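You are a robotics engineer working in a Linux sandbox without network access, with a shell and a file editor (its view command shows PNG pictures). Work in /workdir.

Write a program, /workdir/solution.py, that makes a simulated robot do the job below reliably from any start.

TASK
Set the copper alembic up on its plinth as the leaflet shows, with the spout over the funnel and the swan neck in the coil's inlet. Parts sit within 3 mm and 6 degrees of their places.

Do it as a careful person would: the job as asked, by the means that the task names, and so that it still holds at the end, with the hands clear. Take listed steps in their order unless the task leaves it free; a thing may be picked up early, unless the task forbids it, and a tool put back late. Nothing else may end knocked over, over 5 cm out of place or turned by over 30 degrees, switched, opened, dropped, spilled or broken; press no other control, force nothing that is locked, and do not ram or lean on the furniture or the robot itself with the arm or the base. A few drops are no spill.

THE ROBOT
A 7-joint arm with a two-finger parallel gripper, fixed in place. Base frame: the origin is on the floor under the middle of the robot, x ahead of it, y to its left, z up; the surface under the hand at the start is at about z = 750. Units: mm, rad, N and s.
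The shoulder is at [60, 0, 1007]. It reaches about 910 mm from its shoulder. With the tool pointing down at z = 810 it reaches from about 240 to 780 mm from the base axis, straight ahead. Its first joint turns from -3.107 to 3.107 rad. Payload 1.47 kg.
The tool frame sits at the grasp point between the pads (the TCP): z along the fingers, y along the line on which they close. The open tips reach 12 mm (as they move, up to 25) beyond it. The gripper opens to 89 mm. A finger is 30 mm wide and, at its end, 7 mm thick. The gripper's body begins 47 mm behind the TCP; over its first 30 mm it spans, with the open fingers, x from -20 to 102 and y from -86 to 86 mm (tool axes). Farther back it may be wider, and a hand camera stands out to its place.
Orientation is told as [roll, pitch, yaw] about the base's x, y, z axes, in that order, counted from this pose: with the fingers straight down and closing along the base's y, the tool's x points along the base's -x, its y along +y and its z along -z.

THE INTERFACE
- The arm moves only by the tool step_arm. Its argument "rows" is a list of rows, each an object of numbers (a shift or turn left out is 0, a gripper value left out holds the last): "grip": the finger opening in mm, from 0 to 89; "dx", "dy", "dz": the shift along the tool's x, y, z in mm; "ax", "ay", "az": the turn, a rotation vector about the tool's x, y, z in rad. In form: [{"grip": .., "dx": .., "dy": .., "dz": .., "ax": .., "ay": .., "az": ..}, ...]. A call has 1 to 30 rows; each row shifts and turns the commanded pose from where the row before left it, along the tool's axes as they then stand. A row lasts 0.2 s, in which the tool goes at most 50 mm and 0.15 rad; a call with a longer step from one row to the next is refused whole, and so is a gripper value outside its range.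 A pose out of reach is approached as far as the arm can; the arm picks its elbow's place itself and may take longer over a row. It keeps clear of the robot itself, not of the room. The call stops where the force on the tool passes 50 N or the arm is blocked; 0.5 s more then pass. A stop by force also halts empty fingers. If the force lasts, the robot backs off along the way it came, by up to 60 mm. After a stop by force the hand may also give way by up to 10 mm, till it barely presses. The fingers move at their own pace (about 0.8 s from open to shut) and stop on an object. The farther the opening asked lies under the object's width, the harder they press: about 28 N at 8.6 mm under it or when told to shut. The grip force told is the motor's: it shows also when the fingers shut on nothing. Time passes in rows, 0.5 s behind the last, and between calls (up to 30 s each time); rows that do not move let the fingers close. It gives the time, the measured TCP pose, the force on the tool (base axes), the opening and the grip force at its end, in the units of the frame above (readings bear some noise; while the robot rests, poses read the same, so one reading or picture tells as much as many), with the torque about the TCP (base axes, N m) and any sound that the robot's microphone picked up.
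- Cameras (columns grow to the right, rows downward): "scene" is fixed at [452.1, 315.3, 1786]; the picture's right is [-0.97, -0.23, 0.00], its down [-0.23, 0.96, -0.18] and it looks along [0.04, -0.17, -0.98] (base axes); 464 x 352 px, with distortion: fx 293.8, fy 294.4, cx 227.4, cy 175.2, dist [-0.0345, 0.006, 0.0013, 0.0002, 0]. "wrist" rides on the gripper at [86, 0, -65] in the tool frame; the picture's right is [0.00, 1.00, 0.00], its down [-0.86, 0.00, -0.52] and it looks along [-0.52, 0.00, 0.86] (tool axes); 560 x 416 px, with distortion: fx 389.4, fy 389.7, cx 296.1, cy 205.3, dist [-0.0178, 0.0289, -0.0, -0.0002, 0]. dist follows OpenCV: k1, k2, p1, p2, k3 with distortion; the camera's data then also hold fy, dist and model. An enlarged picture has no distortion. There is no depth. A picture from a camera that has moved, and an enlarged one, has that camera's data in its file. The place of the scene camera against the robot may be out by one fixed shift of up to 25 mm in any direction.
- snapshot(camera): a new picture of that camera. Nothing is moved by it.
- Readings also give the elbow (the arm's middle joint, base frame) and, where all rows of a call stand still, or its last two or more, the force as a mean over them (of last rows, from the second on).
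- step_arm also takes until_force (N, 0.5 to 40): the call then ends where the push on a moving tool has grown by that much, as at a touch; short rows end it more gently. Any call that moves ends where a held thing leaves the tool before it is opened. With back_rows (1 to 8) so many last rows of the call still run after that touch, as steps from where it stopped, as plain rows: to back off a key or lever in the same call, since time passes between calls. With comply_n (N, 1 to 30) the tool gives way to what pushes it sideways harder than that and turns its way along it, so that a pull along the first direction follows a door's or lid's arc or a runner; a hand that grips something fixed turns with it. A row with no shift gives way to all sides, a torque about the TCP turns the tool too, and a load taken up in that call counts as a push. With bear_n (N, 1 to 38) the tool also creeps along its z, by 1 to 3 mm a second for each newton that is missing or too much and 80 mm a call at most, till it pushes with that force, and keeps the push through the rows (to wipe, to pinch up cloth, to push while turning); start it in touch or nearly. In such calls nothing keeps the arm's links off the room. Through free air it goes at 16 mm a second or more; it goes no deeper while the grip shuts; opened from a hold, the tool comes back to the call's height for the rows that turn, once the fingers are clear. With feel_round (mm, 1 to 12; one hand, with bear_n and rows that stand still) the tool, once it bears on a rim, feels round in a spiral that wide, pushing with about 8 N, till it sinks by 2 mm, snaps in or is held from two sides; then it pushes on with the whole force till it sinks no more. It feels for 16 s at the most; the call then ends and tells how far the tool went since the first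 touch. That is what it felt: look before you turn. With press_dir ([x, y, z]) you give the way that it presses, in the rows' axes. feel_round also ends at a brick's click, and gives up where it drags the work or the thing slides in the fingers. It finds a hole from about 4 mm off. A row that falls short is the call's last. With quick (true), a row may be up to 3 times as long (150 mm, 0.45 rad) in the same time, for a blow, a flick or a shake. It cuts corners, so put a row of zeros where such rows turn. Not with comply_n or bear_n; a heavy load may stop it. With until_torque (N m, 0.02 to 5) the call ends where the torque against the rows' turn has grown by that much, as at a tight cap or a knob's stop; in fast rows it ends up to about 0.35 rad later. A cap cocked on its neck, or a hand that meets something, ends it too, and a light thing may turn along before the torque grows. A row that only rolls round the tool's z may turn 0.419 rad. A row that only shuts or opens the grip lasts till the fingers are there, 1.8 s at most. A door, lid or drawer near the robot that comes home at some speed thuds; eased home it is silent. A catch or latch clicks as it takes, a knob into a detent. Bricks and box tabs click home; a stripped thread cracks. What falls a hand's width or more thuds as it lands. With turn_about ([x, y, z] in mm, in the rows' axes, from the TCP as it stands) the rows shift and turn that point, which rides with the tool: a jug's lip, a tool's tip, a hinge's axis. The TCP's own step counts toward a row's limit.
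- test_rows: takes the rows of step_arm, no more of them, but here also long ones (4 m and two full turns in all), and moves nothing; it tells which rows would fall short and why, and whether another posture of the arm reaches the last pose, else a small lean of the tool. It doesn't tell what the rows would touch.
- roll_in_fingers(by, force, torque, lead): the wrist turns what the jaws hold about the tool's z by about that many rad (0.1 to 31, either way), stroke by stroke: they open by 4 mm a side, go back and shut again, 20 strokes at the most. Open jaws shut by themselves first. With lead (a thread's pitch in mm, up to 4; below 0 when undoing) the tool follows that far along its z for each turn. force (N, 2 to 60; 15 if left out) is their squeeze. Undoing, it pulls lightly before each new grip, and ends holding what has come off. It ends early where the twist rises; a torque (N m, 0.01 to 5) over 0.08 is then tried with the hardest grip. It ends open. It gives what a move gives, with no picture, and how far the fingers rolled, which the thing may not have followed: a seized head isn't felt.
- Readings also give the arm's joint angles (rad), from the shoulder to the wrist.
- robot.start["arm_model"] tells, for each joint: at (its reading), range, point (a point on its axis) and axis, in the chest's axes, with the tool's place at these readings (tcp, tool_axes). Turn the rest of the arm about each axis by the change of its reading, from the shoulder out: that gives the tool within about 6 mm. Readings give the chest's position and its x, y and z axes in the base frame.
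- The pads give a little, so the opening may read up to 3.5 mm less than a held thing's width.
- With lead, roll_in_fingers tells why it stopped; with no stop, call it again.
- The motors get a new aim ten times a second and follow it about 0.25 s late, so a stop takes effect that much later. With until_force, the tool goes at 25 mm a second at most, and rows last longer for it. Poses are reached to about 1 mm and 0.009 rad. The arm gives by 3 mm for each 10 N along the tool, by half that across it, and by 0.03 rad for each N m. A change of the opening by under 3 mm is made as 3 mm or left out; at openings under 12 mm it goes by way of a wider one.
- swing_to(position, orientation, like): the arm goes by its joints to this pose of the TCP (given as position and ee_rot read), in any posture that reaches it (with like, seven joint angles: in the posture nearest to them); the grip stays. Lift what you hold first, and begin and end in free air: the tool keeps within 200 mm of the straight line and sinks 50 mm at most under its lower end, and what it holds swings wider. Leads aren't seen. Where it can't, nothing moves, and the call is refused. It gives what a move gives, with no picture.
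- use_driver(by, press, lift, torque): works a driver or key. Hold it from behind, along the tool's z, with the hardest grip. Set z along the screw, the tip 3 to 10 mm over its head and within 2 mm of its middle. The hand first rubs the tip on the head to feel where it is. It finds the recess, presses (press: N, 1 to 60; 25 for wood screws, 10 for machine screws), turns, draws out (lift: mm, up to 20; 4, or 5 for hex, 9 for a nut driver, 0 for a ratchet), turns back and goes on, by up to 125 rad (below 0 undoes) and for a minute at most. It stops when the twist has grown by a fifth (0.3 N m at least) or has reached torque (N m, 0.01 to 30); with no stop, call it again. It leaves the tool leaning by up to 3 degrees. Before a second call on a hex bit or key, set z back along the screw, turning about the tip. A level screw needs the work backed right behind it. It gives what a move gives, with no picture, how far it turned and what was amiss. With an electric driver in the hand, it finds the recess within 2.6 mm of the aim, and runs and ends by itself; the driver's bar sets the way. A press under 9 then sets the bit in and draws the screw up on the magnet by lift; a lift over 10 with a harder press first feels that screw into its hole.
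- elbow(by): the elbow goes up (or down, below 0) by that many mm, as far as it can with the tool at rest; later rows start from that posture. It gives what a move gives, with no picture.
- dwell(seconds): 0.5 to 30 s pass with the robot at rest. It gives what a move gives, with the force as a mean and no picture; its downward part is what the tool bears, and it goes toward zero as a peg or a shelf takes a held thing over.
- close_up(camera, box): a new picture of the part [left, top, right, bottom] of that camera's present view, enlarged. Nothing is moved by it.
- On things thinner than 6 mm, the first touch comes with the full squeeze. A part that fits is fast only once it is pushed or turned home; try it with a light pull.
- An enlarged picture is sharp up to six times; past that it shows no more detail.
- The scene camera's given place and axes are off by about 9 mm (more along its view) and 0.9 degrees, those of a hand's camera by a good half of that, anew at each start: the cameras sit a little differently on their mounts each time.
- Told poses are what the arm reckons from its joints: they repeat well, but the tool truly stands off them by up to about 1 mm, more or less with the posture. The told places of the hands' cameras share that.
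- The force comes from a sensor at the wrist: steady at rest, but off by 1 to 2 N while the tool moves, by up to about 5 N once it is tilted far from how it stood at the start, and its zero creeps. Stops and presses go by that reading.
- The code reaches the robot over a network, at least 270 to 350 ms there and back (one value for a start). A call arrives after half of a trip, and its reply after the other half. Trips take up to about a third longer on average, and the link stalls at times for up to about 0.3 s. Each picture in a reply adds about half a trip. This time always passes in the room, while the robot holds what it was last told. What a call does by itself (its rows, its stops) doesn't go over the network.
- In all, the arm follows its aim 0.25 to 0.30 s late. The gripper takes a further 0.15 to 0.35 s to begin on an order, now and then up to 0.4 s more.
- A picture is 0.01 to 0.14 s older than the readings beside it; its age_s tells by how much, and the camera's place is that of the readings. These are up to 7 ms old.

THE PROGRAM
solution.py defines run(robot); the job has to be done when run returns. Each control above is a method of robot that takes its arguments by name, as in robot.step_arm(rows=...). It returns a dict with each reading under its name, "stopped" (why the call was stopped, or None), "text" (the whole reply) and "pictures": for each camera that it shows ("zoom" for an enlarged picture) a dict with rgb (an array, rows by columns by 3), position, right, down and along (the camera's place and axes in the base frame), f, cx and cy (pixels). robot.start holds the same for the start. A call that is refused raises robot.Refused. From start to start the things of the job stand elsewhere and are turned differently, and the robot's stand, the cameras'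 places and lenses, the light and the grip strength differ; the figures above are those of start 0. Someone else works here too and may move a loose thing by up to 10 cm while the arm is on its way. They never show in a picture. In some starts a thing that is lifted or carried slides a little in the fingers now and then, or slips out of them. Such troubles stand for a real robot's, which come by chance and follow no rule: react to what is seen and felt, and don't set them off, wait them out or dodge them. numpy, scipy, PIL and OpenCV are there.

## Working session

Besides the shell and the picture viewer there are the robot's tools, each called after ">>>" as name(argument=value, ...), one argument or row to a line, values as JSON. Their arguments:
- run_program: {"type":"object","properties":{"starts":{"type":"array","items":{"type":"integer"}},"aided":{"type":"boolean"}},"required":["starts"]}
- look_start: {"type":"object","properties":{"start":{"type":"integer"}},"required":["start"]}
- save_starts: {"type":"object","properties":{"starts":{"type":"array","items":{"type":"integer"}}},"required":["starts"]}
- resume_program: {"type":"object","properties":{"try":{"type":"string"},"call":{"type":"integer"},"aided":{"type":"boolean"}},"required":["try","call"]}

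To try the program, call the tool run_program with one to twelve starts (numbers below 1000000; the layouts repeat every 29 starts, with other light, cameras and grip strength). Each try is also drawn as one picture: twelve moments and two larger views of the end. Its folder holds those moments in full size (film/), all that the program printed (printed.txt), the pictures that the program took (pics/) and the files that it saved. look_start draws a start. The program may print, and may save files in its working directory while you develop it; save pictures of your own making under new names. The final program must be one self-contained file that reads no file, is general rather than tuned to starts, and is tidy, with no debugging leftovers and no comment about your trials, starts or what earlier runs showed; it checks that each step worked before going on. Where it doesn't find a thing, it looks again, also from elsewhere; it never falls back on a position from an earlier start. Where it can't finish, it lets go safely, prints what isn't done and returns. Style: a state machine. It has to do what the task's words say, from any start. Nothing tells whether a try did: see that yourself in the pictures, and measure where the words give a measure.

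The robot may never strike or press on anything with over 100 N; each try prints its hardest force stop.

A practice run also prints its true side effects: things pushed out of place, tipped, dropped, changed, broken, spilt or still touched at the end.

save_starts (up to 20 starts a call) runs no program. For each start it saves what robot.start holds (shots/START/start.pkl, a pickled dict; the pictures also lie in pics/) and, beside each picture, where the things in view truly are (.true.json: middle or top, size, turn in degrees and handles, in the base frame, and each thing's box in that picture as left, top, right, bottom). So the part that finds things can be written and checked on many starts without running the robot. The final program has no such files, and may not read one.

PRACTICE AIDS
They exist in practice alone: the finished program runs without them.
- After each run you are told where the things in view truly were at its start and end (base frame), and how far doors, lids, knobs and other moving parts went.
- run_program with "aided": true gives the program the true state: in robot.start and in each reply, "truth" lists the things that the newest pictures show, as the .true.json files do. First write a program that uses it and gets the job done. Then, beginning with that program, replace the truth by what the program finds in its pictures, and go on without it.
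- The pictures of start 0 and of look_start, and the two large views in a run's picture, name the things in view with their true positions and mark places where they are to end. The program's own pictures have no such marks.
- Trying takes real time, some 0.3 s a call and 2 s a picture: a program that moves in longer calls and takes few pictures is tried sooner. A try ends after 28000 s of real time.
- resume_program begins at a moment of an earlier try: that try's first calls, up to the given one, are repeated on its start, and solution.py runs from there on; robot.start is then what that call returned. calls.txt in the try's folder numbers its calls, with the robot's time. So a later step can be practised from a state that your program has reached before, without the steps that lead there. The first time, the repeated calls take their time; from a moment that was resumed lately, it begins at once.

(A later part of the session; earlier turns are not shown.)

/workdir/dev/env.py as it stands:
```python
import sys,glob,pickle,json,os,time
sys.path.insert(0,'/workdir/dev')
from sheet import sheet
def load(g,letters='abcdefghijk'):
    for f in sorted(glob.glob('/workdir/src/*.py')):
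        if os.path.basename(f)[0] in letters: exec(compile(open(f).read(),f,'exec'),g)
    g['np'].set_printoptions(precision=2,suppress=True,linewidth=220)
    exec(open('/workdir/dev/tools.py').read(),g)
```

```bash
cd /workdir && cat src/d_fitting.py src/e_robot.py src/f_space.py
```

```text
# -------------------------------------------------------------- edge fitting


class View:
    """A picture without distortion and the pose of its camera."""

    def __init__(self, picture, mount=np.eye(4)):
        self.f, self.centre = picture["f"], np.array([picture["cx"], picture["cy"]])
        self.rgb = picture["rgb"]
        if "dist" in picture:
            told = np.array([[self.f, 0, self.centre[0]], [0, picture["fy"], self.centre[1]], [0, 0, 1]])
            ideal = told.copy()
            ideal[1, 1] = self.f
            maps = cv2.initUndistortRectifyMap(told, np.array(picture["dist"], float), None, ideal,
                                               self.rgb.shape[1::-1], cv2.CV_32FC1)
            self.rgb = cv2.remap(self.rgb, *maps, cv2.INTER_CUBIC, borderMode=cv2.BORDER_REPLICATE)
        axes = Rotation.from_matrix(np.c_[picture["right"], picture["down"], picture["along"]])
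        self.told = pose(picture["position"], axes.as_matrix())
        self.pose = self.told @ mount
        self.size = np.array(self.rgb.shape[1::-1])
        self.screens = []

    @cached_property
    def tones(self):
        return cv2.GaussianBlur(np.sqrt(self.rgb.astype(np.float32) + 12), (0, 0), 0.8)

    def pixels(self, local):
        return self.centre + self.f * local[..., :2] / np.maximum(local[..., 2:], 1e-3)

    def project(self, points):
        return self.pixels(apply(inverse(self.pose), points))

    def covers(self, pixels, border=2):
        return ((pixels > border) & (pixels < self.size - 1 - border)).all(-1)

    def rays(self, pixels):
        flat = (np.asarray(pixels, float) - self.centre) / self.f
        return np.concatenate([flat, np.ones_like(flat[..., :1])], -1) @ self.pose[:3, :3].T

    def screened(self, points, others=()):
        """Which points the hand or the given (shape, pose) pairs hide."""
        hidden = np.zeros(len(points), bool)
        for shape, place in [*((s, self.pose @ p) for s, p in self.screens), *others]:
            back, live = inverse(place), ~hidden
            hidden[live] = shape.hides(apply(back, points[live]), apply(back, self.pose[:3, 3]))
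        return hidden


def sample(image, pixels):
    pixels = pixels.astype(np.float32)
    return cv2.remap(image, pixels[..., 0], pixels[..., 1], cv2.INTER_LINEAR,
                     borderMode=cv2.BORDER_REPLICATE)


def visible_edges(view, shape, place, spacing, others=()):
    rows = shape.edges(apply(inverse(place), view.pose[:3, 3]), spacing)
    rows = rows[view.covers(view.project(apply(place, rows[:, :3])), 4)]
    return rows[~view.screened(apply(place, rows[:, :3]), others)]


class Match:
    """The picture's edges that lie within reach of a shape's edges."""

    PEAKS, FAINT = 5, 0.22

    def __init__(self, view, rows, relative, reach):
        self.view, self.points, self.weights = view, rows[:, :3], rows[:, 6]
        local = apply(relative, self.points)
        self.origin = view.pixels(local)
        self.scale = view.f / np.median(local[:, 2])
        along = view.pixels(local + 0.1 * rows[:, 3:6] @ relative[:3, :3].T) - self.origin
        self.weights = self.weights * np.minimum(1, np.linalg.norm(along, axis=1) / (0.07 * self.scale))
        along = unit(along)
        self.across = along[:, ::-1] * (1, -1)
        span = int(np.ceil(reach * self.scale)) + 3
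        steps = np.arange(-span, span + 1)
        line = self.origin[:, None] + steps[:, None] * self.across[:, None]
        strips = [sample(view.tones, line + k * along[:, None]) for k in (-1.5, 0, 1.5)]
        tones = sum(strips) / 3
        slope = np.linalg.norm(tones[:, 2:] - tones[:, :-2], axis=-1) / 2
        lengthwise = np.linalg.norm(strips[2] - strips[0], axis=-1)[:, 2:-2] / 3
        left, mid, right = slope[:, :-2], slope[:, 1:-1], slope[:, 2:]
        offsets = steps[2:-2] + 0.5 * (left - right) / np.minimum(left + right - 2 * mid, -1e-6)
        strength = np.maximum(mid - 1.5 * lengthwise, 0) ** 2
        strength = strength / (strength + self.FAINT ** 2)
        strength *= (mid > left) & (mid >= right) & view.covers(line[:, 2:-2])
        best = np.argsort(-strength * np.exp(-0.5 * (steps[2:-2] / span) ** 2), axis=1)[:, :self.PEAKS]
        self.strength = np.take_along_axis(strength, best, 1)
        self.offsets = np.where(self.strength > 0, np.take_along_axis(offsets, best, 1), 0)

    def travel(self, relative):
        """How far each point has gone across its edge, in pixels."""
        return ((self.view.pixels(apply(relative, self.points)) - self.origin) * self.across).sum(1)

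    def pull(self, relative, blur):
        """Each point's wanted move in mm, its weight and its support."""
        miss = (self.offsets - self.travel(relative)[:, None]) / self.scale
        width = max(blur, 0.7 / self.scale)
        votes = self.strength * np.exp(-0.5 * (miss / width) ** 2)
        total = votes.sum(1)
        return ((votes * miss).sum(1) / (total + 1e-9), self.weights * total / (total + 0.3) / width ** 2,
                votes.max(1))


@dataclass
class Fit:
    values: np.ndarray
    support: float
    count: float
    spread: np.ndarray


def fit_edges(pairs, poses_of, leeway, blurs, spacing, others=()):
    """Find the values at which shapes best lie on the edges of pictures.

    pairs lists (view, shape); poses_of(values) gives a (camera pose, shape
    pose) for each. leeway is each value's prior spread about zero, and blurs
    are the ever finer distances in mm over which edges attract.
    """
    leeway = np.asarray(leeway, float)
    values, normal = np.zeros(len(leeway)), np.diag(leeway ** -2.0)

    def relatives(v):
        return [inverse(camera) @ place for camera, place in poses_of(v)]

    for blur in blurs:
        matches = {}
        for k, ((view, shape), (camera, place)) in enumerate(zip(pairs, poses_of(values))):
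            rows = visible_edges(view, shape, view.pose @ inverse(camera) @ place, spacing,
                                 [other for other in others if other[0] is not shape])
            if len(rows) > 5:
                matches[k] = Match(view, rows, inverse(camera) @ place, 3 * blur)
        if not matches:
            return Fit(values, 0.0, 0.0, leeway)
        now = relatives(values)
        moved = [relatives(values + 1e-4 * e) for e in np.eye(len(values))]
        slopes = {k: np.array([m.travel(r[k]) - m.travel(now[k]) for r in moved]).T / (1e-4 * m.scale)
                  for k, m in matches.items()}
        for _ in range(6):
            normal, force = np.diag(leeway ** -2.0), -values / leeway ** 2
            for k, match in matches.items():
                miss, weight, _ = match.pull(now[k], blur)
                weighted = slopes[k].T * weight * spacing / 8
                normal += weighted @ slopes[k]
                force += weighted @ miss
            values = values + 1.4 * np.linalg.solve(normal, force)
            now = relatives(values)
    count = sum(m.weights.sum() for m in matches.values())
    support = sum(m.weights @ m.pull(now[k], blurs[-1])[2] for k, m in matches.items())
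    return Fit(values, support / count, count * spacing, np.sqrt(np.diag(np.linalg.inv(normal))))


def fit_pose(views, shape, guess, leeway, blurs, spacing=1.5, others=(), about=None):
    """Refine a pose; leeway holds three shifts and three turns in outer axes, about the middle or a point."""
    about = apply(guess, shape.middle) if about is None else about

    def poses_of(values):
        place = nudge(values, about) @ guess
        return [(view.pose, place) for view in views]

    fit = fit_edges([(view, shape) for view in views], poses_of, leeway, blurs, spacing, others)
    return nudge(fit.values, about) @ guess, fit


def fit_group(views, things, about, others):
    """The small shift and level turn about a point that brings (shape, pose) pairs onto the pictures' edges."""
    def motion(values):
        return nudge([*values[:3], 0, 0, values[3]], about)

    def poses_of(values):
        moved = motion(values)
        return [(view.pose, moved @ place) for view in views for _, place in things]

    fit = fit_edges([(view, shape) for view in views for shape, _ in things], poses_of, (1, 1, 0.6, 0.002),
                    (1.5, 0.8, 0.4), 2.0, others)
    return motion(fit.values), fit
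# ------------------------------------------------------- the hand and the arm

OPEN = 89.0
TOOL_AT_REST = np.diag([-1.0, 1.0, -1.0])
CAMERA = pose((86, 0, -65), np.array([[0, 1, 0], -unit((0.856, 0, 0.517)), unit((-0.517, 0, 0.856))]).T)
SHOULDER = np.array([60.0, 0.0, 1007.0])
UPPER_ARM, FOREARM, WRIST = (52.5, 293.0), (-77.5, 342.5), (76.0, 246.8)
ARM_RADIUS = 62.0


def fingertip(gap):
    """How far the tips stand beyond the TCP; the fingers swing on 55 mm links."""
    return np.sqrt(55 ** 2 - (gap / 2 - 9) ** 2) - 30


class Hand:
    """The gripper and its camera at one opening, as blocks in the tool's frame."""

    def __init__(self, gap):
        tip, pad = fingertip(gap), gap / 2
        self.blocks = np.array([
            [(-15, pad, tip - 38), (15, pad + 7, tip)],
            [(-15, pad + 4, tip - 38), (15, pad + 13, tip - 19)],
            [(-18, pad + 3, tip - 58), (18, pad + 24, tip - 34)],
            [(-19, pad - 8, -80), (19, pad + 41, tip - 50)],
            [(-21, -52, -80), (21, 52, -47)],
            [(-50, -55, -160), (45, 55, -77)],
            [(66, -22, -100), (108, 22, -46)],
            [(30, -14, -150), (95, 14, -70)]], np.float32)
        corners = np.array(list(itertools.product((0, 1), repeat=3)))
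        corners = self.blocks[:, corners, np.arange(3)].reshape(-1, 3)
        self.corners = np.r_[corners, corners * (1, -1, 1)]
        self.fingers = np.r_[self.blocks[:4], self.blocks[:4, ::-1] * (1, -1, 1)]
        self.fingers = np.stack([self.fingers.min(1) - 1.0, self.fingers.max(1) + 1.0])

    def hides(self, points, eye):
        """Which points lie behind the fingers, seen from the eye."""
        crossings = (self.fingers[:, :, None] - eye) / (points - eye + 1e-9)
        return (crossings.min(0).max(-1) < np.minimum(crossings.max(0).min(-1), 1)).any(0)

    def room(self, points):
        """The distance to the nearest of some points, up to 40 mm."""
        x, y, z = points.T
        near = (z > -200) & (z < 65) & (x > -90) & (x < 150) & (np.abs(y) < 125)
        points = np.array([x[near], np.abs(y[near]), z[near]], np.float32)[:, None]
        out = np.maximum(self.blocks[:, 0].T[..., None] - points, points - self.blocks[:, 1].T[..., None])
        return float(np.sqrt((np.maximum(out, 0) ** 2).sum(0).min(initial=1600)))


@cache
def hand(gap):
    return Hand(gap)


def solve_arm(tools):
    """Joint angles with the elbow up for tool poses, the room left to the limits, and the arm's joints."""
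    tools = np.asarray(tools).reshape(-1, 4, 4)
    along, place = tools[:, :3, 2], tools[:, :3, 3] - SHOULDER
    upper, fore = np.hypot(*UPPER_ARM), np.hypot(*FOREARM)
    forearm = unit(unit(place * (1, 1, 0)) - 0.3 * Z)
    for _ in range(25):
        hinge = unit(np.cross(forearm, along))
        inward = np.cross(hinge, along)
        wrist = place - WRIST[1] * along + WRIST[0] * inward
        span, outward = np.linalg.norm(wrist, axis=1), unit(wrist * (1, 1, 0))
        bend = np.arccos(np.clip((span ** 2 - upper ** 2 - fore ** 2) / (2 * upper * fore), -1, 1))
        lean = np.arccos(wrist[:, 2] / span) - np.arctan2(fore * np.sin(bend), upper + fore * np.cos(bend))
        pitch = lean + bend - np.arctan2(*FOREARM)
        before = forearm
        forearm = unit(0.3 * forearm + np.sin(pitch)[:, None] * outward + np.cos(pitch)[:, None] * Z)
    level = np.cross(Z, outward)
    shoulder = lean - np.arctan2(*UPPER_ARM)

    def dot(a, b):
        return (a * b).sum(1)

    joints = np.c_[np.arctan2(outward[:, 1], outward[:, 0]), shoulder, 0 * span, pitch - shoulder,
                   np.arctan2(-dot(hinge, np.cross(level, forearm)), dot(hinge, level)),
                   np.arccos(np.clip(dot(forearm, along), -1, 1)),
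                   np.arctan2(-dot(tools[:, :3, 0], hinge), -dot(tools[:, :3, 0], inward))]
    room = np.min([(upper + fore - 6 - span) / 60, 3.0 - joints[:, 3], 1.9 - np.abs(joints[:, 4]),
                   joints[:, 5] - 0.3, 2.8 - joints[:, 5], 2.85 - np.abs(joints[:, 6]),
                   (np.hypot(*wrist[:, :2].T) - 130) / 100, 1 - 200 * np.linalg.norm(forearm - before, axis=1)],
                  axis=0)
    elbow = upper * (np.sin(lean)[:, None] * outward + np.cos(lean)[:, None] * Z)
    return joints, room, SHOULDER + np.stack([elbow, wrist, place - WRIST[1] * along, place - 170 * along], 1)


def tool_at(joints):
    """The tool's pose at joint angles as solve_arm gives them."""
    swivel, shoulder, _, elbow, roll, pitch, twist = joints
    return (pose(SHOULDER) @ turn(swivel * Z) @ turn(shoulder * Y) @ shift(UPPER_ARM[0], 0, UPPER_ARM[1])
            @ turn(elbow * Y) @ shift(FOREARM[0], 0, FOREARM[1]) @ turn(roll * Z) @ turn(pitch * Y)
            @ shift(-WRIST[0], 0, WRIST[1]) @ turn((twist + np.pi) * Z))


def tool_of(reading):
    return pose(reading["position"], Rotation.from_euler("xyz", reading["ee_rot"]).as_matrix() @ TOOL_AT_REST)


def rows_along(poses):
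    """The step_arm rows that lead through a chain of tool poses."""
    rows = []
    for a, b in itertools.pairwise(poses):
        step = inverse(a) @ b
        numbers = np.r_[step[:3, 3], turn_between(np.eye(4), step)]
        rows.append(dict(zip(("dx", "dy", "dz", "ax", "ay", "az"), map(float, numbers))))
    return rows
# ------------------------------------------------------- room and free routes

TRAVEL_ROOM = 22.0


def sweep(start, end):
    """Tool poses along a straight line between two sets of joint angles."""
    count = 2 + int(np.abs(end - start) @ (70, 70, 0, 50, 25, 25, 10))
    return [tool_at(joints) for joints in np.linspace(start, end, count)]


def strides(poses, shift_unit, turn_unit):
    """The way along a chain of poses, counted in shifts or turns, whichever is more."""
    poses = np.array(poses)
    shifts = np.linalg.norm(np.diff(poses[:, :3, 3], axis=0), axis=1)
    turns = np.linalg.norm(np.diff(poses[:, :3, :3], axis=0), axis=(1, 2)) / np.sqrt(2)
    return np.r_[0, np.cumsum(np.maximum(shifts / shift_unit, turns / turn_unit) + 1e-9)]


def within(points, centre, radius):
    away = points - centre
    return points[np.einsum("ij,ij->i", away, away) < radius ** 2]


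class Space:
    """The room that the table, the bench beside it, the board and the given (shape, pose) pairs leave."""

    def __init__(self, board, things):
        self.board, self.things = board, [*things, (BENCH, board)]
        self.rim = apply(board, BOARD.edges(1000 * Z, 2.5)[:, :3])
        self.cloud = np.vstack([self.rim, *(apply(place, shape.skin) for shape, place in self.things)])
        self.tall = self.cloud[self.cloud[:, 2] > board[2, 3] + 15][::5]

    def around(self, centre):
        """The same room, known more finely close to a point and not at all beyond the hand's span."""
        local = copy.copy(self)
        fine = np.vstack([self.rim, *(apply(place, shape.fine_skin) for shape, place in self.things)])
        local.cloud = np.r_[within(fine, centre, 55), within(self.cloud, centre, 120),
                            within(self.cloud[::3], centre, 280)]
        return local

    def above_ground(self, points):
        local = apply(inverse(self.board), points)
        return np.minimum(BOARD.distance(local), local[..., 2] - TABLE_Z)

    def hand_room(self, tool, gap):
        return hand(gap).room(apply(inverse(tool), self.cloud))

    def line_room(self, start, end):
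        share = np.clip((self.tall - start) @ (end - start) / ((end - start) @ (end - start)), 0, 1)
        return np.linalg.norm(self.tall - start - share[:, None] * (end - start), axis=1).min(initial=200)

    def arm_room(self, links):
        return min(self.above_ground(links).min(), *map(self.line_room, links, links[1:])) - ARM_RADIUS

    def load_room(self, shape, place):
        points = within(self.cloud, apply(place, shape.middle), shape.radius + 50)
        return min(shape.distance(apply(inverse(place), points)).min(initial=50),
                   self.above_ground(apply(place, shape.skin)).min())

    def room(self, tool, gap, load=None, links=None):
        """The least clearance of the robot and its load, a (shape, pose in the tool's frame) pair."""
        return min(self.hand_room(tool, gap), self.above_ground(apply(tool, hand(gap).corners)).min(),
                   self.arm_room(solve_arm(tool)[2][0] if links is None else links),
                   self.load_room(load[0], tool @ load[1]) if load else np.inf)

    def route(self, start, goal, gap, load=None):
        """The shortest free chain of joint sweeps from one tool pose to another; empty if there is none."""
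        ends = [(tool[:3, 3], self.room(tool, gap, load) - 2) for tool in (start, goal)]

        def length(a, b):
            leg = legs[a, b] = sweep(stops[a], stops[b])
            way, links, at = strides(leg, 1, 1 / 170), solve_arm(leg)[2], 0
            while at < way[-1]:
                k = np.searchsorted(way, at)
                need = min(TRAVEL_ROOM, *(room + 0.25 * np.linalg.norm(leg[k][:3, 3] - end) for end, room in ends))
                spare = self.room(leg[k], gap, load, links[k]) - need
                if spare < 0:
                    return np.inf
                at += spare + 0.5 * max(need, 8)
            return lengths[a, b]

        stops, legs = waypoints(start, goal), {}
        places = np.array([tool_at(joints)[:3, 3] for joints in stops])
        lengths = (40 + np.linalg.norm(places - places[:, None], axis=-1)
                   + 50 * np.linalg.norm(stops - stops[:, None], axis=-1))
        return [legs[pair] for pair in shortest_way(lengths, length)]


def shortest_way(lengths, measure):
    """The pairs of nodes on the shortest way from node 0 to node 1; none if there is no way.

    lengths holds lower bounds, and measure(a, b) gives a true length.
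    """
    measured = set()
    while True:
        before, chain = dijkstra(lengths, indices=0, return_predecessors=True)[1], [1]
        while chain[0] > 0:
            chain.insert(0, before[chain[0]])
        pairs = list(itertools.pairwise(chain)) if chain[0] == 0 else []
        doubtful = [pair for pair in pairs if pair not in measured]
        if not doubtful:
            return pairs
        measured.add(doubtful[0])
        lengths[doubtful[0]] = measure(*doubtful[0])


def waypoints(start, goal):
    """Joint angles of two tool poses, then of raised and drawn-in poses round them."""
    ends = solve_arm([start, goal])[0]
    between = tool_at(ends.mean(0))
    stops = list(ends)
    for tool, pulls in ((start, (0, 120)), (goal, (0, 120)), (between, (0, 200))):
        inward = -unit(tool[:3, 3] * (1, 1, 0))
        for lift, pull in itertools.product((0, 45, 110, 200, 330), pulls):
            joints, room, _ = solve_arm([pose(lift * Z + (pull + more) * inward) @ tool for more in range(0, 200, 25)])
            if (lift or pull) and room.max() > 0:
                stops.append(joints[np.argmax(room > 0)])
    return np.array(stops)
```

```bash
cd /workdir && cat src/g_arm.py src/h_board.py src/i_survey.py; cat dev/show.py
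```

```text
# ------------------------------------------------------------------ the robot


class Setback(Exception):
    """A step did not go as planned."""


class Arm:
    """The robot's controls, with the pose that it was last told and its camera's true seat."""

    def __init__(self, robot):
        self.robot, self.reading = robot, robot.start
        self.aim, self.opening = tool_of(robot.start), OPEN
        self.mount, self.camera_offsets = np.eye(4), []

    @property
    def gap(self):
        return self.reading["finger_gap"]

    def swing(self, tool):
        """Go by the joints to a pose, in the posture that solve_arm gives."""
        angles = Rotation.from_matrix(tool[:3, :3] @ TOOL_AT_REST).as_euler("xyz")
        self.reading = self.robot.swing_to(position=tool[:3, 3].tolist(), orientation=angles.tolist(),
                                           like=solve_arm(tool)[0][0].tolist())
        self.aim = tool_of(self.reading)

    def step(self, poses, **options):
        """Go through the poses, a row each; tell whether the last one was reached."""
        rows = rows_along([self.aim, *poses])
        for first in range(0, len(rows), 30):
            self.reading = self.robot.step_arm(rows=rows[first:first + 30], **options)
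            if self.reading["stopped"]:
                self.aim = tool_of(self.reading)
                return False
        self.aim = poses[-1]
        return True

    def follow(self, legs, stride=45.0):
        """Run along chains of poses, easing in and out of each."""
        poses = []
        for leg in legs:
            way = strides(leg, stride, 0.135)
            count = int(way[-1]) + 3
            speeds = np.minimum(1, np.minimum(np.arange(count) + 1, np.arange(count, 0, -1)) / 3)
            for at in np.interp(np.cumsum(speeds) / speeds.sum() * way[-1], way, np.arange(len(leg))):
                k = min(int(at), len(leg) - 2)
                poses.append(blend(leg[k], leg[k + 1], at - k))
        if not self.step(poses):
            raise Setback(f"the arm stopped: {self.reading['stopped']}")

    def glide(self, *tools, stride=15.0):
        """Move in straight lines."""
        self.follow(list(itertools.pairwise([self.aim, *tools])), stride)

    def feel(self, tool, force, stride=1.0):
        """Creep to a pose; tell whether something was touched on the way."""
        count = int(np.linalg.norm(tool[:3, 3] - self.aim[:3, 3]) / stride) + 1
        return not self.step([blend(self.aim, tool, (k + 1) / count) for k in range(count)], until_force=force)

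    def grip(self, opening):
        if opening != self.opening:
            self.opening = opening
            self.reading = self.robot.step_arm(rows=[{"grip": float(opening)}])

    def view(self, picture):
        view = View(picture)
        view.told[:3, 3] -= np.mean(self.camera_offsets, axis=0)
        view.pose = view.told @ self.mount
        view.screens = [(hand(round(self.gap)), inverse(CAMERA @ self.mount))]
        return view

    def look(self):
        """A picture from the hand; its camera's place also tells the tool's pose most steadily."""
        picture = self.robot.snapshot(camera="wrist")["pictures"]["wrist"]
        self.camera_offsets.append(picture["position"] - (tool_of(self.reading) @ CAMERA)[:3, 3])
        view = self.view(picture)
        self.aim = view.told @ inverse(CAMERA)
        return view


def vantages(target, distance, lean, roll):
    """Reachable tool poses whose camera looks at a point, the nearest to a wish first.

    The fingers lean away from the robot; without a roll the camera is on their far side.
    """
    bearing, wishes = np.arctan2(target[1], target[0]), []
    for more, aside, twist in itertools.product(np.arange(-4, 7) * 0.15, (0, -0.3, 0.3), (0, -0.4, 0.4, -0.8, 0.8)):
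        tool = (turn(bearing * Z) @ turn(aside * X) @ turn((np.pi - lean - more) * Y)
                @ turn((np.pi + roll + twist) * Z))
        wishes.append((abs(more) + abs(aside) + 0.6 * abs(twist),
                       pose(target - apply(tool @ CAMERA, distance * Z)) @ tool))
    tools = np.array([tool for _, tool in sorted(wishes, key=lambda wish: wish[0])])
    return tools[solve_arm(tools)[1] > 0.05]
# ---------------------------------------------------------- finding the board

TABLE_HEIGHT = 750.0


def ground_grid(frame, low, high, cell, z):
    """The points of a level grid in a frame, as rows (y) by columns (x)."""
    xs, ys = np.meshgrid(np.arange(low[0], high[0], cell), np.arange(low[1], high[1], cell))
    return apply(frame, np.stack([xs, ys, np.full_like(xs, z)], -1))


def greenness(rgb):
    logs = np.log(rgb.astype(np.float32) + 6)
    return logs[..., 1] - logs[..., 0]


def spot_plinth(view):
    """The plinth's pose from one picture, as a dark slab on the green mat, or None."""
    cell, frame = 3.0, shift(*view.pose[:2, 3], TABLE_HEIGHT - TABLE_Z)
    green, best = np.clip(greenness(view.rgb), -0.3, 0.3), (-np.inf, None)
    stamp = np.full((51, 111), 1 / (51 * 111 - 33 * 93), np.float32)
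    stamp[9:-9, 9:-9] = -1 / (33 * 93)
    for angle in np.arange(0, np.pi, 0.06):
        grid = ground_grid(frame @ turn(angle * Z), (-650, -650), (650, 650), cell, 0)
        pixels = view.project(grid)
        score = cv2.filter2D(sample(green, pixels) * view.covers(pixels), -1, stamp)
        if score.max() > best[0]:
            best = score.max(), pose(grid.reshape(-1, 3)[score.argmax()]) @ turn(angle * Z)
    fits = [fit_pose([view], PLINTH, best[1] @ turn(flip * Z), (8, 8, 6, 0.01, 0.01, 0.04), (5, 3, 1.5, 1), 3.0)
            for flip in (0, np.pi)]
    place, fit = max(fits, key=lambda found: found[1].support)
    return place if best[0] > 0.3 and fit.support > 0.4 else None


def calibrate(views, guess):
    """The camera's seat on its mount and the poses of the board and the plinth."""
    def solution(values):
        plinth = guess @ nudge(values[6:12])
        return nudge(values[:6]), plinth @ nudge([*values[12:14], 0, 0, 0, values[14]]), plinth

    def poses_of(values):
        mount, board, plinth = solution(values)
        return [(view.told @ mount, plinth if shape is PLINTH else board) for view, shape in pairs]

    pairs = list(itertools.product(views, (PLINTH, MAT_SHEET, HOLDERS)))
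    leeway = (4, 4, 7, 0.01, 0.01, 0.01, 8, 8, 4, 0.002, 0.002, 0.02, 1, 1, 0.005)
    fit = fit_edges(pairs, poses_of, leeway, (7, 4, 2.5, 1.5, 0.8, 0.5, 0.4), 4.0)
    return *solution(fit.values), fit
# ---------------------------------------------------------- finding the parts

# Each material's colours against the mat's, as middle and spread of the
# logarithms of green, red over green and green over blue.
PALETTE = (
    (MAT, (-0.1, 0.0, 0.0), (0.3, 0.035, 0.035)),
    (TABLE, (0.1, 0.235, 0.03), (0.25, 0.03, 0.035)),
    (BEECH, (-0.05, 0.31, 0.2), (0.25, 0.045, 0.05)),
    (WALNUT, (-0.45, 0.37, 0.08), (0.15, 0.03, 0.045)),
    (COPPER, (-0.6, 0.62, 0.38), (0.4, 0.17, 0.13)),
    (COPPER, (-1.3, 1.1, 0.7), (0.5, 0.3, 0.3)),
    (BRASS, (-0.05, 0.32, 0.52), (0.35, 0.07, 0.2)),
    (IRON, (-0.95, 0.12, -0.07), (0.3, 0.05, 0.05)),
    (STEEL, (0.0, 0.135, -0.07), (0.28, 0.04, 0.035)),
    (AMBER, (-0.8, 0.42, 0.07), (0.35, 0.17, 0.08)),
    (PAPER, (0.0, 0.15, 0.03), (0.25, 0.035, 0.035)))


@dataclass
class Sighting:
    part: Part
    place: np.ndarray
    score: float
    doubtful: bool = False

    @cached_property
    def middle(self):
        return apply(self.place, self.part.shape.skin.mean(0))


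def materials(view, board):
    """How likely each pixel is to show each material."""
    logs = np.log(cv2.GaussianBlur(view.rgb, (0, 0), 0.8).astype(np.float32) + 6)
    tints = np.stack([logs[..., 1], logs[..., 0] - logs[..., 1], logs[..., 1] - logs[..., 2]], -1)
    pixels = view.project(ground_grid(board, (-360, -205), (360, 110), 6, MAT_Z))
    mat = sample(tints, pixels)[view.covers(pixels)]
    tints -= np.median(mat[mat[:, 1] < np.percentile(mat[:, 1], 10) + 0.05], axis=0)
    odds = np.zeros((10, *tints.shape[:2]), np.float32)
    for material, middle, spread in PALETTE:
        misfit = (((tints - np.float32(middle)) / np.float32(spread)) ** 2).sum(-1)
        odds[material] += (1 + misfit / 8) ** -5.5 / np.prod(spread)
    return odds / odds.sum(0)


def blot(size, pixels, radius):
    """A mask that joins dense points into their silhouette."""
    mask = np.zeros(size[::-1], np.uint8)
    columns, rows = np.round(pixels[((pixels >= 0) & (pixels < np.subtract(size, 1))).all(1)]).astype(int).T
    mask[rows, columns] = 1
    return cv2.morphologyEx(mask, cv2.MORPH_CLOSE, disc(radius))


def cut(image, corner, size):
    """A window of an image, which may reach beyond it."""
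    return cv2.warpAffine(image, np.float32([[1, 0, -corner[0]], [0, 1, -corner[1]]]), tuple(map(int, size)),
                          flags=cv2.INTER_NEAREST)


def disc(radius):
    return cv2.getStructuringElement(cv2.MORPH_ELLIPSE, (2 * round(radius) + 1,) * 2)


def resting_tilts(part):
    """The tilts about its x axis at which a part is looked for."""
    return np.radians([0, 90, -90] if part.flat else [0, 68, 90, 112, 180] + [-68, -90, -112] * (not part.round))


def settled(board, shape, place):
    """The pose, raised or lowered till the shape touches the table, the board or the plinth."""
    points = apply(inverse(board) @ place, shape.skin)
    ground = np.where(BOARD.distance(points * (1, 1, 0) + (TABLE_Z + 4) * Z) < 0, MAT_Z, TABLE_Z)
    ground[(np.abs(points[:, :2]) < PLINTH.solids[0].half[:2]).all(1)] = 0
    return pose((ground - points[:, 2]).max() * Z) @ place


class Survey:
    """Pictures of the board, and the search for things in them."""

    CELL, LOW, HIGH = 2.5, (-500, -300), (480, 380)

    def __init__(self, views, board):
        self.views, self.board = views, board
        self.materials = [materials(view, board) for view in views]
        self.seen = []
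        for view, odds in zip(views, self.materials):
            pixels = np.stack(np.meshgrid(*(np.arange(0, n, 4) + 2 for n in view.size)), -1)
            fingers = view.screened(view.pose[:3, 3] + 300 * view.rays(pixels).reshape(-1, 3))
            fingers = cv2.dilate(fingers.reshape(pixels.shape[:2]).astype(np.uint8), disc(1))
            grey = (sample(cv2.blur(odds[[STEEL, PAPER, IRON]].sum(0), (5, 5)), pixels) > 0.4).astype(np.uint8)
            floor = cv2.morphologyEx(grey, cv2.MORPH_OPEN, disc(12 * view.f / (view.pose[2, 3] - TABLE_HEIGHT)))
            self.seen.append(1 - cv2.resize((fingers | floor).astype(np.float32), tuple(view.size)))

    @staticmethod
    def silhouette(view, shape, place):
        """A shape's mask in a picture: its corner, the mask and the pixels per mm."""
        scale = view.f / np.linalg.norm(apply(place, shape.middle) - view.pose[:3, 3])
        pixels = view.project(apply(place, shape.skin))
        low = np.floor(np.maximum(pixels.min(0), -view.size) - 10 * scale).astype(int)
        high = np.clip(pixels.max(0) + 10 * scale, low + 2, 2 * view.size).astype(int)
        return low, blot(high - low, pixels - low, shape.grain * scale), scale

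    def explain(self, shape, place, margin=2.0):
        """Take a thing as known, so that it is not mistaken for another."""
        for view, seen in zip(self.views, self.seen):
            corner, mask, scale = self.silhouette(view, shape, place)
            seen *= 1 - cut(cv2.dilate(mask, disc(margin * scale)), -corner, view.size)

    def chart(self, colours, z, masked=True):
        """A level map of how likely the given materials are, over all pictures."""
        grid, total, weight = ground_grid(self.board, self.LOW, self.HIGH, self.CELL, z), 0, 0.3
        for view, odds, seen in zip(self.views, self.materials, self.seen):
            pixels = view.project(grid)
            shown = view.covers(pixels) * (sample(seen, pixels) if masked else 1)
            total, weight = total + shown * sample(odds[colours].sum(0), pixels), weight + shown
        return (total / weight).astype(np.float32), grid

    def stamp(self, points):
        """A filter that answers to the points' outline seen from above."""
        half = int(np.abs(points[:, :2]).max() / self.CELL) + 8
        inside = blot((2 * half + 1,) * 2, points[:, :2] / self.CELL + half, 2)
        around = cv2.dilate(inside, disc(6)) - cv2.dilate(inside, disc(1))
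        return (inside / inside.sum() - around / around.sum()).astype(np.float32)

    def guesses(self, part, tilt, count):
        """Likely poses of a part that rests at a tilt."""
        headings = [0.0] if part.round and not np.sin(tilt).round(2) else np.arange(24) * np.pi / 12
        turns = [turn(angle * Z) @ turn(tilt * X) @ pose(-part.shape.skin.mean(0)) for angle in headings]
        chart, grid = self.chart(part.colours, MAT_Z - apply(turns[0], part.shape.skin)[:, 2].min())
        scores = np.array([cv2.filter2D(chart, -1, self.stamp(apply(turned, part.shape.skin)),
                                        borderType=cv2.BORDER_CONSTANT) for turned in turns])
        best = scores.max(0)
        for _ in range(count):
            row, column = np.unravel_index(best.argmax(), best.shape)
            if best[row, column] < 0.1:
                return
            cv2.circle(best, (int(column), int(row)), round(28 / self.CELL), 0, -1)
            local, here = apply(inverse(self.board), grid[row, column]), scores[:, row, column]
            outward = local * (1, 1, 0) - np.clip(local, (-345, -190, 0), (345, 95, 0))
            leans = [np.eye(4)]
            if 8 < np.linalg.norm(outward) < 55:
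                leans.append(turn(0.28 * np.cross(Z, unit(outward))))
            crests = np.flatnonzero((here >= np.roll(here, 1)) & (here >= np.roll(here, -1)))
            crests = crests[np.argsort(-here[crests])][:3]
            for k, lean in itertools.product({*crests, (crests[0] + 12) % len(turns)}, leans):
                yield settled(self.board, part.shape, self.board @ pose(local) @ lean @ turns[k])

    def align(self, part, place, reach=0.0):
        """Slide a part to where its silhouettes best cover the pixels of its colours; tell how well."""
        slides = ground_grid(np.eye(4), (-reach, -reach), (reach + 0.1, reach + 0.1), 1.5, 0)
        middle, common, either = apply(place, part.shape.middle), 0 * slides[..., 0], 1.0
        for view, odds, seen in zip(self.views, self.materials, self.seen):
            if view.covers(view.project(middle)):
                corner, mask, scale = self.silhouette(view, part.shape, place)
                pad = int(2 * reach * scale) + 1
                window = corner - pad, np.add(mask.shape[::-1], 2 * pad)
                shown = cut(seen, *window)
                likely = shown * sum(cut(odds[colour], *window) for colour in part.colours)
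                moves = view.project(middle + slides) - view.project(middle) + pad
                inside, around, area = (
                    sample(cv2.matchTemplate(image, stamp.astype(np.float32), cv2.TM_CCORR), moves)
                    for image, stamp in ((likely, mask), (likely, cv2.dilate(mask, disc(7 * scale)) - mask),
                                         (shown, mask)))
                common, either = common + inside, either + area + around + 0.03 * mask.sum()
        likeness = (common / either).ravel()
        return Sighting(part, pose(slides.reshape(-1, 3)[likeness.argmax()]) @ place, likeness.max())

    def spin(self, part, place):
        """Turn a part about its axis till each of its solids lies on its own colour."""
        places = place @ np.array([turn(angle * Z) for angle in np.arange(72) * np.pi / 36])
        scores = np.zeros(len(places))
        for solid in part.shape.solids:
            points = np.array([apply(turned, solid.skin(6.0)) for turned in places])
            for view, odds, seen in zip(self.views, self.materials, self.seen):
                pixels = view.project(points)
                scores += ((sample(odds[solid.colour], pixels) - 0.3) * sample(seen, pixels) * view.covers(pixels)).mean(1)
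        return places[scores.argmax()]

    def judge(self, rough):
        """Fit a sighting to the pictures' edges and score it by edges and colours."""
        part, place = rough.part, rough.place
        if not part.round and not part.flat and place[2, 2] > 0.8:
            place = self.spin(part, place)
        views = [view for view in self.views
                 if view.covers(view.project(rough.middle), 10) and not view.screened(rough.middle[None])[0]]
        views = sorted(views, key=lambda view: np.linalg.norm(view.pose[:3, 3] - rough.middle))[:4]
        place, fit = fit_pose(views, part.shape, place, (2.5, 2.5, 2, 0.1, 0.1, 0.15), (2.2, 1.4, 0.8), 2.5)
        odds = 1 - 0.06 * (1 - rough.place[2, 2])
        return Sighting(part, place, odds * np.sqrt(fit.support * self.align(part, place).score))

    def spots(self, parts):
        """For each spot where something lies, the best sighting of each part that it may be."""
        rough = [self.align(part, guess, 12) for part in parts for tilt in resting_tilts(part)
                 for guess in self.guesses(part, tilt, 2 + sum(other.colours[0] in part.colours for other in parts))]
        rough.sort(key=lambda sighting: -sighting.score)
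        while rough and rough[0].score > 0.27:
            near = [np.linalg.norm(sighting.middle - rough[0].middle) < 28 for sighting in rough]
            here, spot = list(itertools.compress(rough, near)), {}
            rough = [sighting for sighting, taken in zip(rough, near) if not taken]
            for part in parts:
                likely = [sighting for sighting in here
                          if sighting.part is part and sighting.score > 0.7 * here[0].score]
                upright = [sighting for sighting in likely if sighting.place[2, 2] > 0.9]
                fallen = [sighting for sighting in likely if sighting.place[2, 2] <= 0.9
                          and sighting.score > 0.9 * likely[0].score]
                if likely:
                    best, *rivals = sorted(map(self.judge, upright[:3] + fallen[:4]), key=lambda s: -s.score)
                    best.doubtful = any(rival.score > 0.9 * best.score and rival.place[:3, 2] @ best.place[:3, 2] < 0.8
                                        for rival in rivals)
                    spot[part.name] = best
            yield spot

    def leaflet(self):
        """The leaflet's pose, from where its foot ends the table's bare wood."""
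        chart, grid = self.chart([STEEL, PAPER], TABLE_Z, masked=False)
        bare = self.chart([TABLE], TABLE_Z, masked=False)[0]
        best, half = (-np.inf, None), 100
        cells = (np.stack(np.meshgrid(*[np.arange(-half, half + 1)] * 2, [0]), -1)[:, :, 0]) * self.CELL
        for angle in np.arange(-0.6, 0.61, 0.03):
            x, y, _ = np.moveaxis(apply(turn(-angle * Z), cells), -1, 0)
            inside = (np.abs(x) < 210) & (y > 0) & (y < 20)
            around = (np.abs(x) < 250) & (np.abs(y) < 20) & ~inside
            score = cv2.filter2D(chart - bare, -1, (inside / inside.sum() - around / around.sum()).astype(np.float32),
                                 borderType=cv2.BORDER_CONSTANT)
            score[apply(inverse(self.board), grid)[..., 1] < 120] = -1
            if score.max() > best[0]:
                best = score.max(), pose(grid.reshape(-1, 3)[score.argmax()], self.board[:3, :3]) @ turn(angle * Z)
        leeway = (8, 8, 0.1, 1e-3, 1e-3, 0.03)
        return fit_pose(self.views, LEAFLET, best[1], leeway, (12, 8, 5, 3, 1.5), 6.0)[0]

    def find(self, parts):
        """Sightings of those of the parts that the pictures show, each on a spot of its own."""
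        spots = list(self.spots(parts))
        scores = np.array([[spot[part.name].score if part.name in spot else 0 for spot in spots] for part in parts])
        return [spots[k][parts[row].name]
                for row, k in zip(*linear_sum_assignment(np.maximum(scores, 0.33), maximize=True))
                if scores[row, k] > 0.36]
"""python dev/show.py RUNDIR cols scale item...   item: fN (fit N on its last view), fN:k, vN (plain view)"""
import sys; sys.path.insert(0,'/workdir/dev')
from env import *; load(globals(),'abcdefghi')
SH={n:p.shape for n,p in PARTS.items()};SH.update(plinth=PLINTH,holders=HOLDERS,leaflet=LEAFLET)
def loadrun(d):
    return pickle.load(open(glob.glob(f'/workdir/runs/{d}*/out.pkl')[0] if not os.path.exists(f'/workdir/runs/{d}/out.pkl') else f'/workdir/runs/{d}/out.pkl','rb'))
def getview(O,n,p=None,screens=()):
    j,f,c,told=O['views'][n]
    v=mkview(cv2.imdecode(j,1),f,c,told,O['mount'])
    if p is not None: v.pose=p;v.screens=[(SH[s] if isinstance(s,str) else hand(round(s)),q) for s,q in screens]
    return v
def fitviews(O,k): return [getview(O,*x) for x in O['fits'][k]['views']]
def overlay(v,shape,place,others=(),im=None,col=(0,255,0)):
    im=np.ascontiguousarray(v.rgb.copy() if im is None else im)
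    rows=visible_edges(v,shape,place,1.5,others)
    for u,w in zip(v.project(apply(place,rows[:,:3])),rows[:,6]):
        cv2.circle(im,(int(round(u[0]*8)),int(round(u[1]*8))),7,col if w>.6 else (0,160,255),-1,cv2.LINE_AA,3)
    return im
if __name__=='__main__':
    O=loadrun(sys.argv[1]);ims=[];lab=[]
    for it in sys.argv[4:]:
        if it[0]=='v': ims.append(getview(O,int(it[1:])).rgb)
        else:
            k,_,j=it[1:].partition(':');F=O['fits'][int(k)];v=fitviews(O,int(k))[int(j or -1)]
            im=None
            for n,pl in (zip(F['name'],F['place']) if isinstance(F['name'],list) else [(F['name'],F['place'])]):
                im=overlay(v,SH[n],pl,[(SH[s],p) for s,p in F['others'] if s in SH and s!=n],im)
            ims.append(im)
        lab.append(it)
    sheet(ims,int(sys.argv[2]),'view/a.png',float(sys.argv[3]),lab)
```

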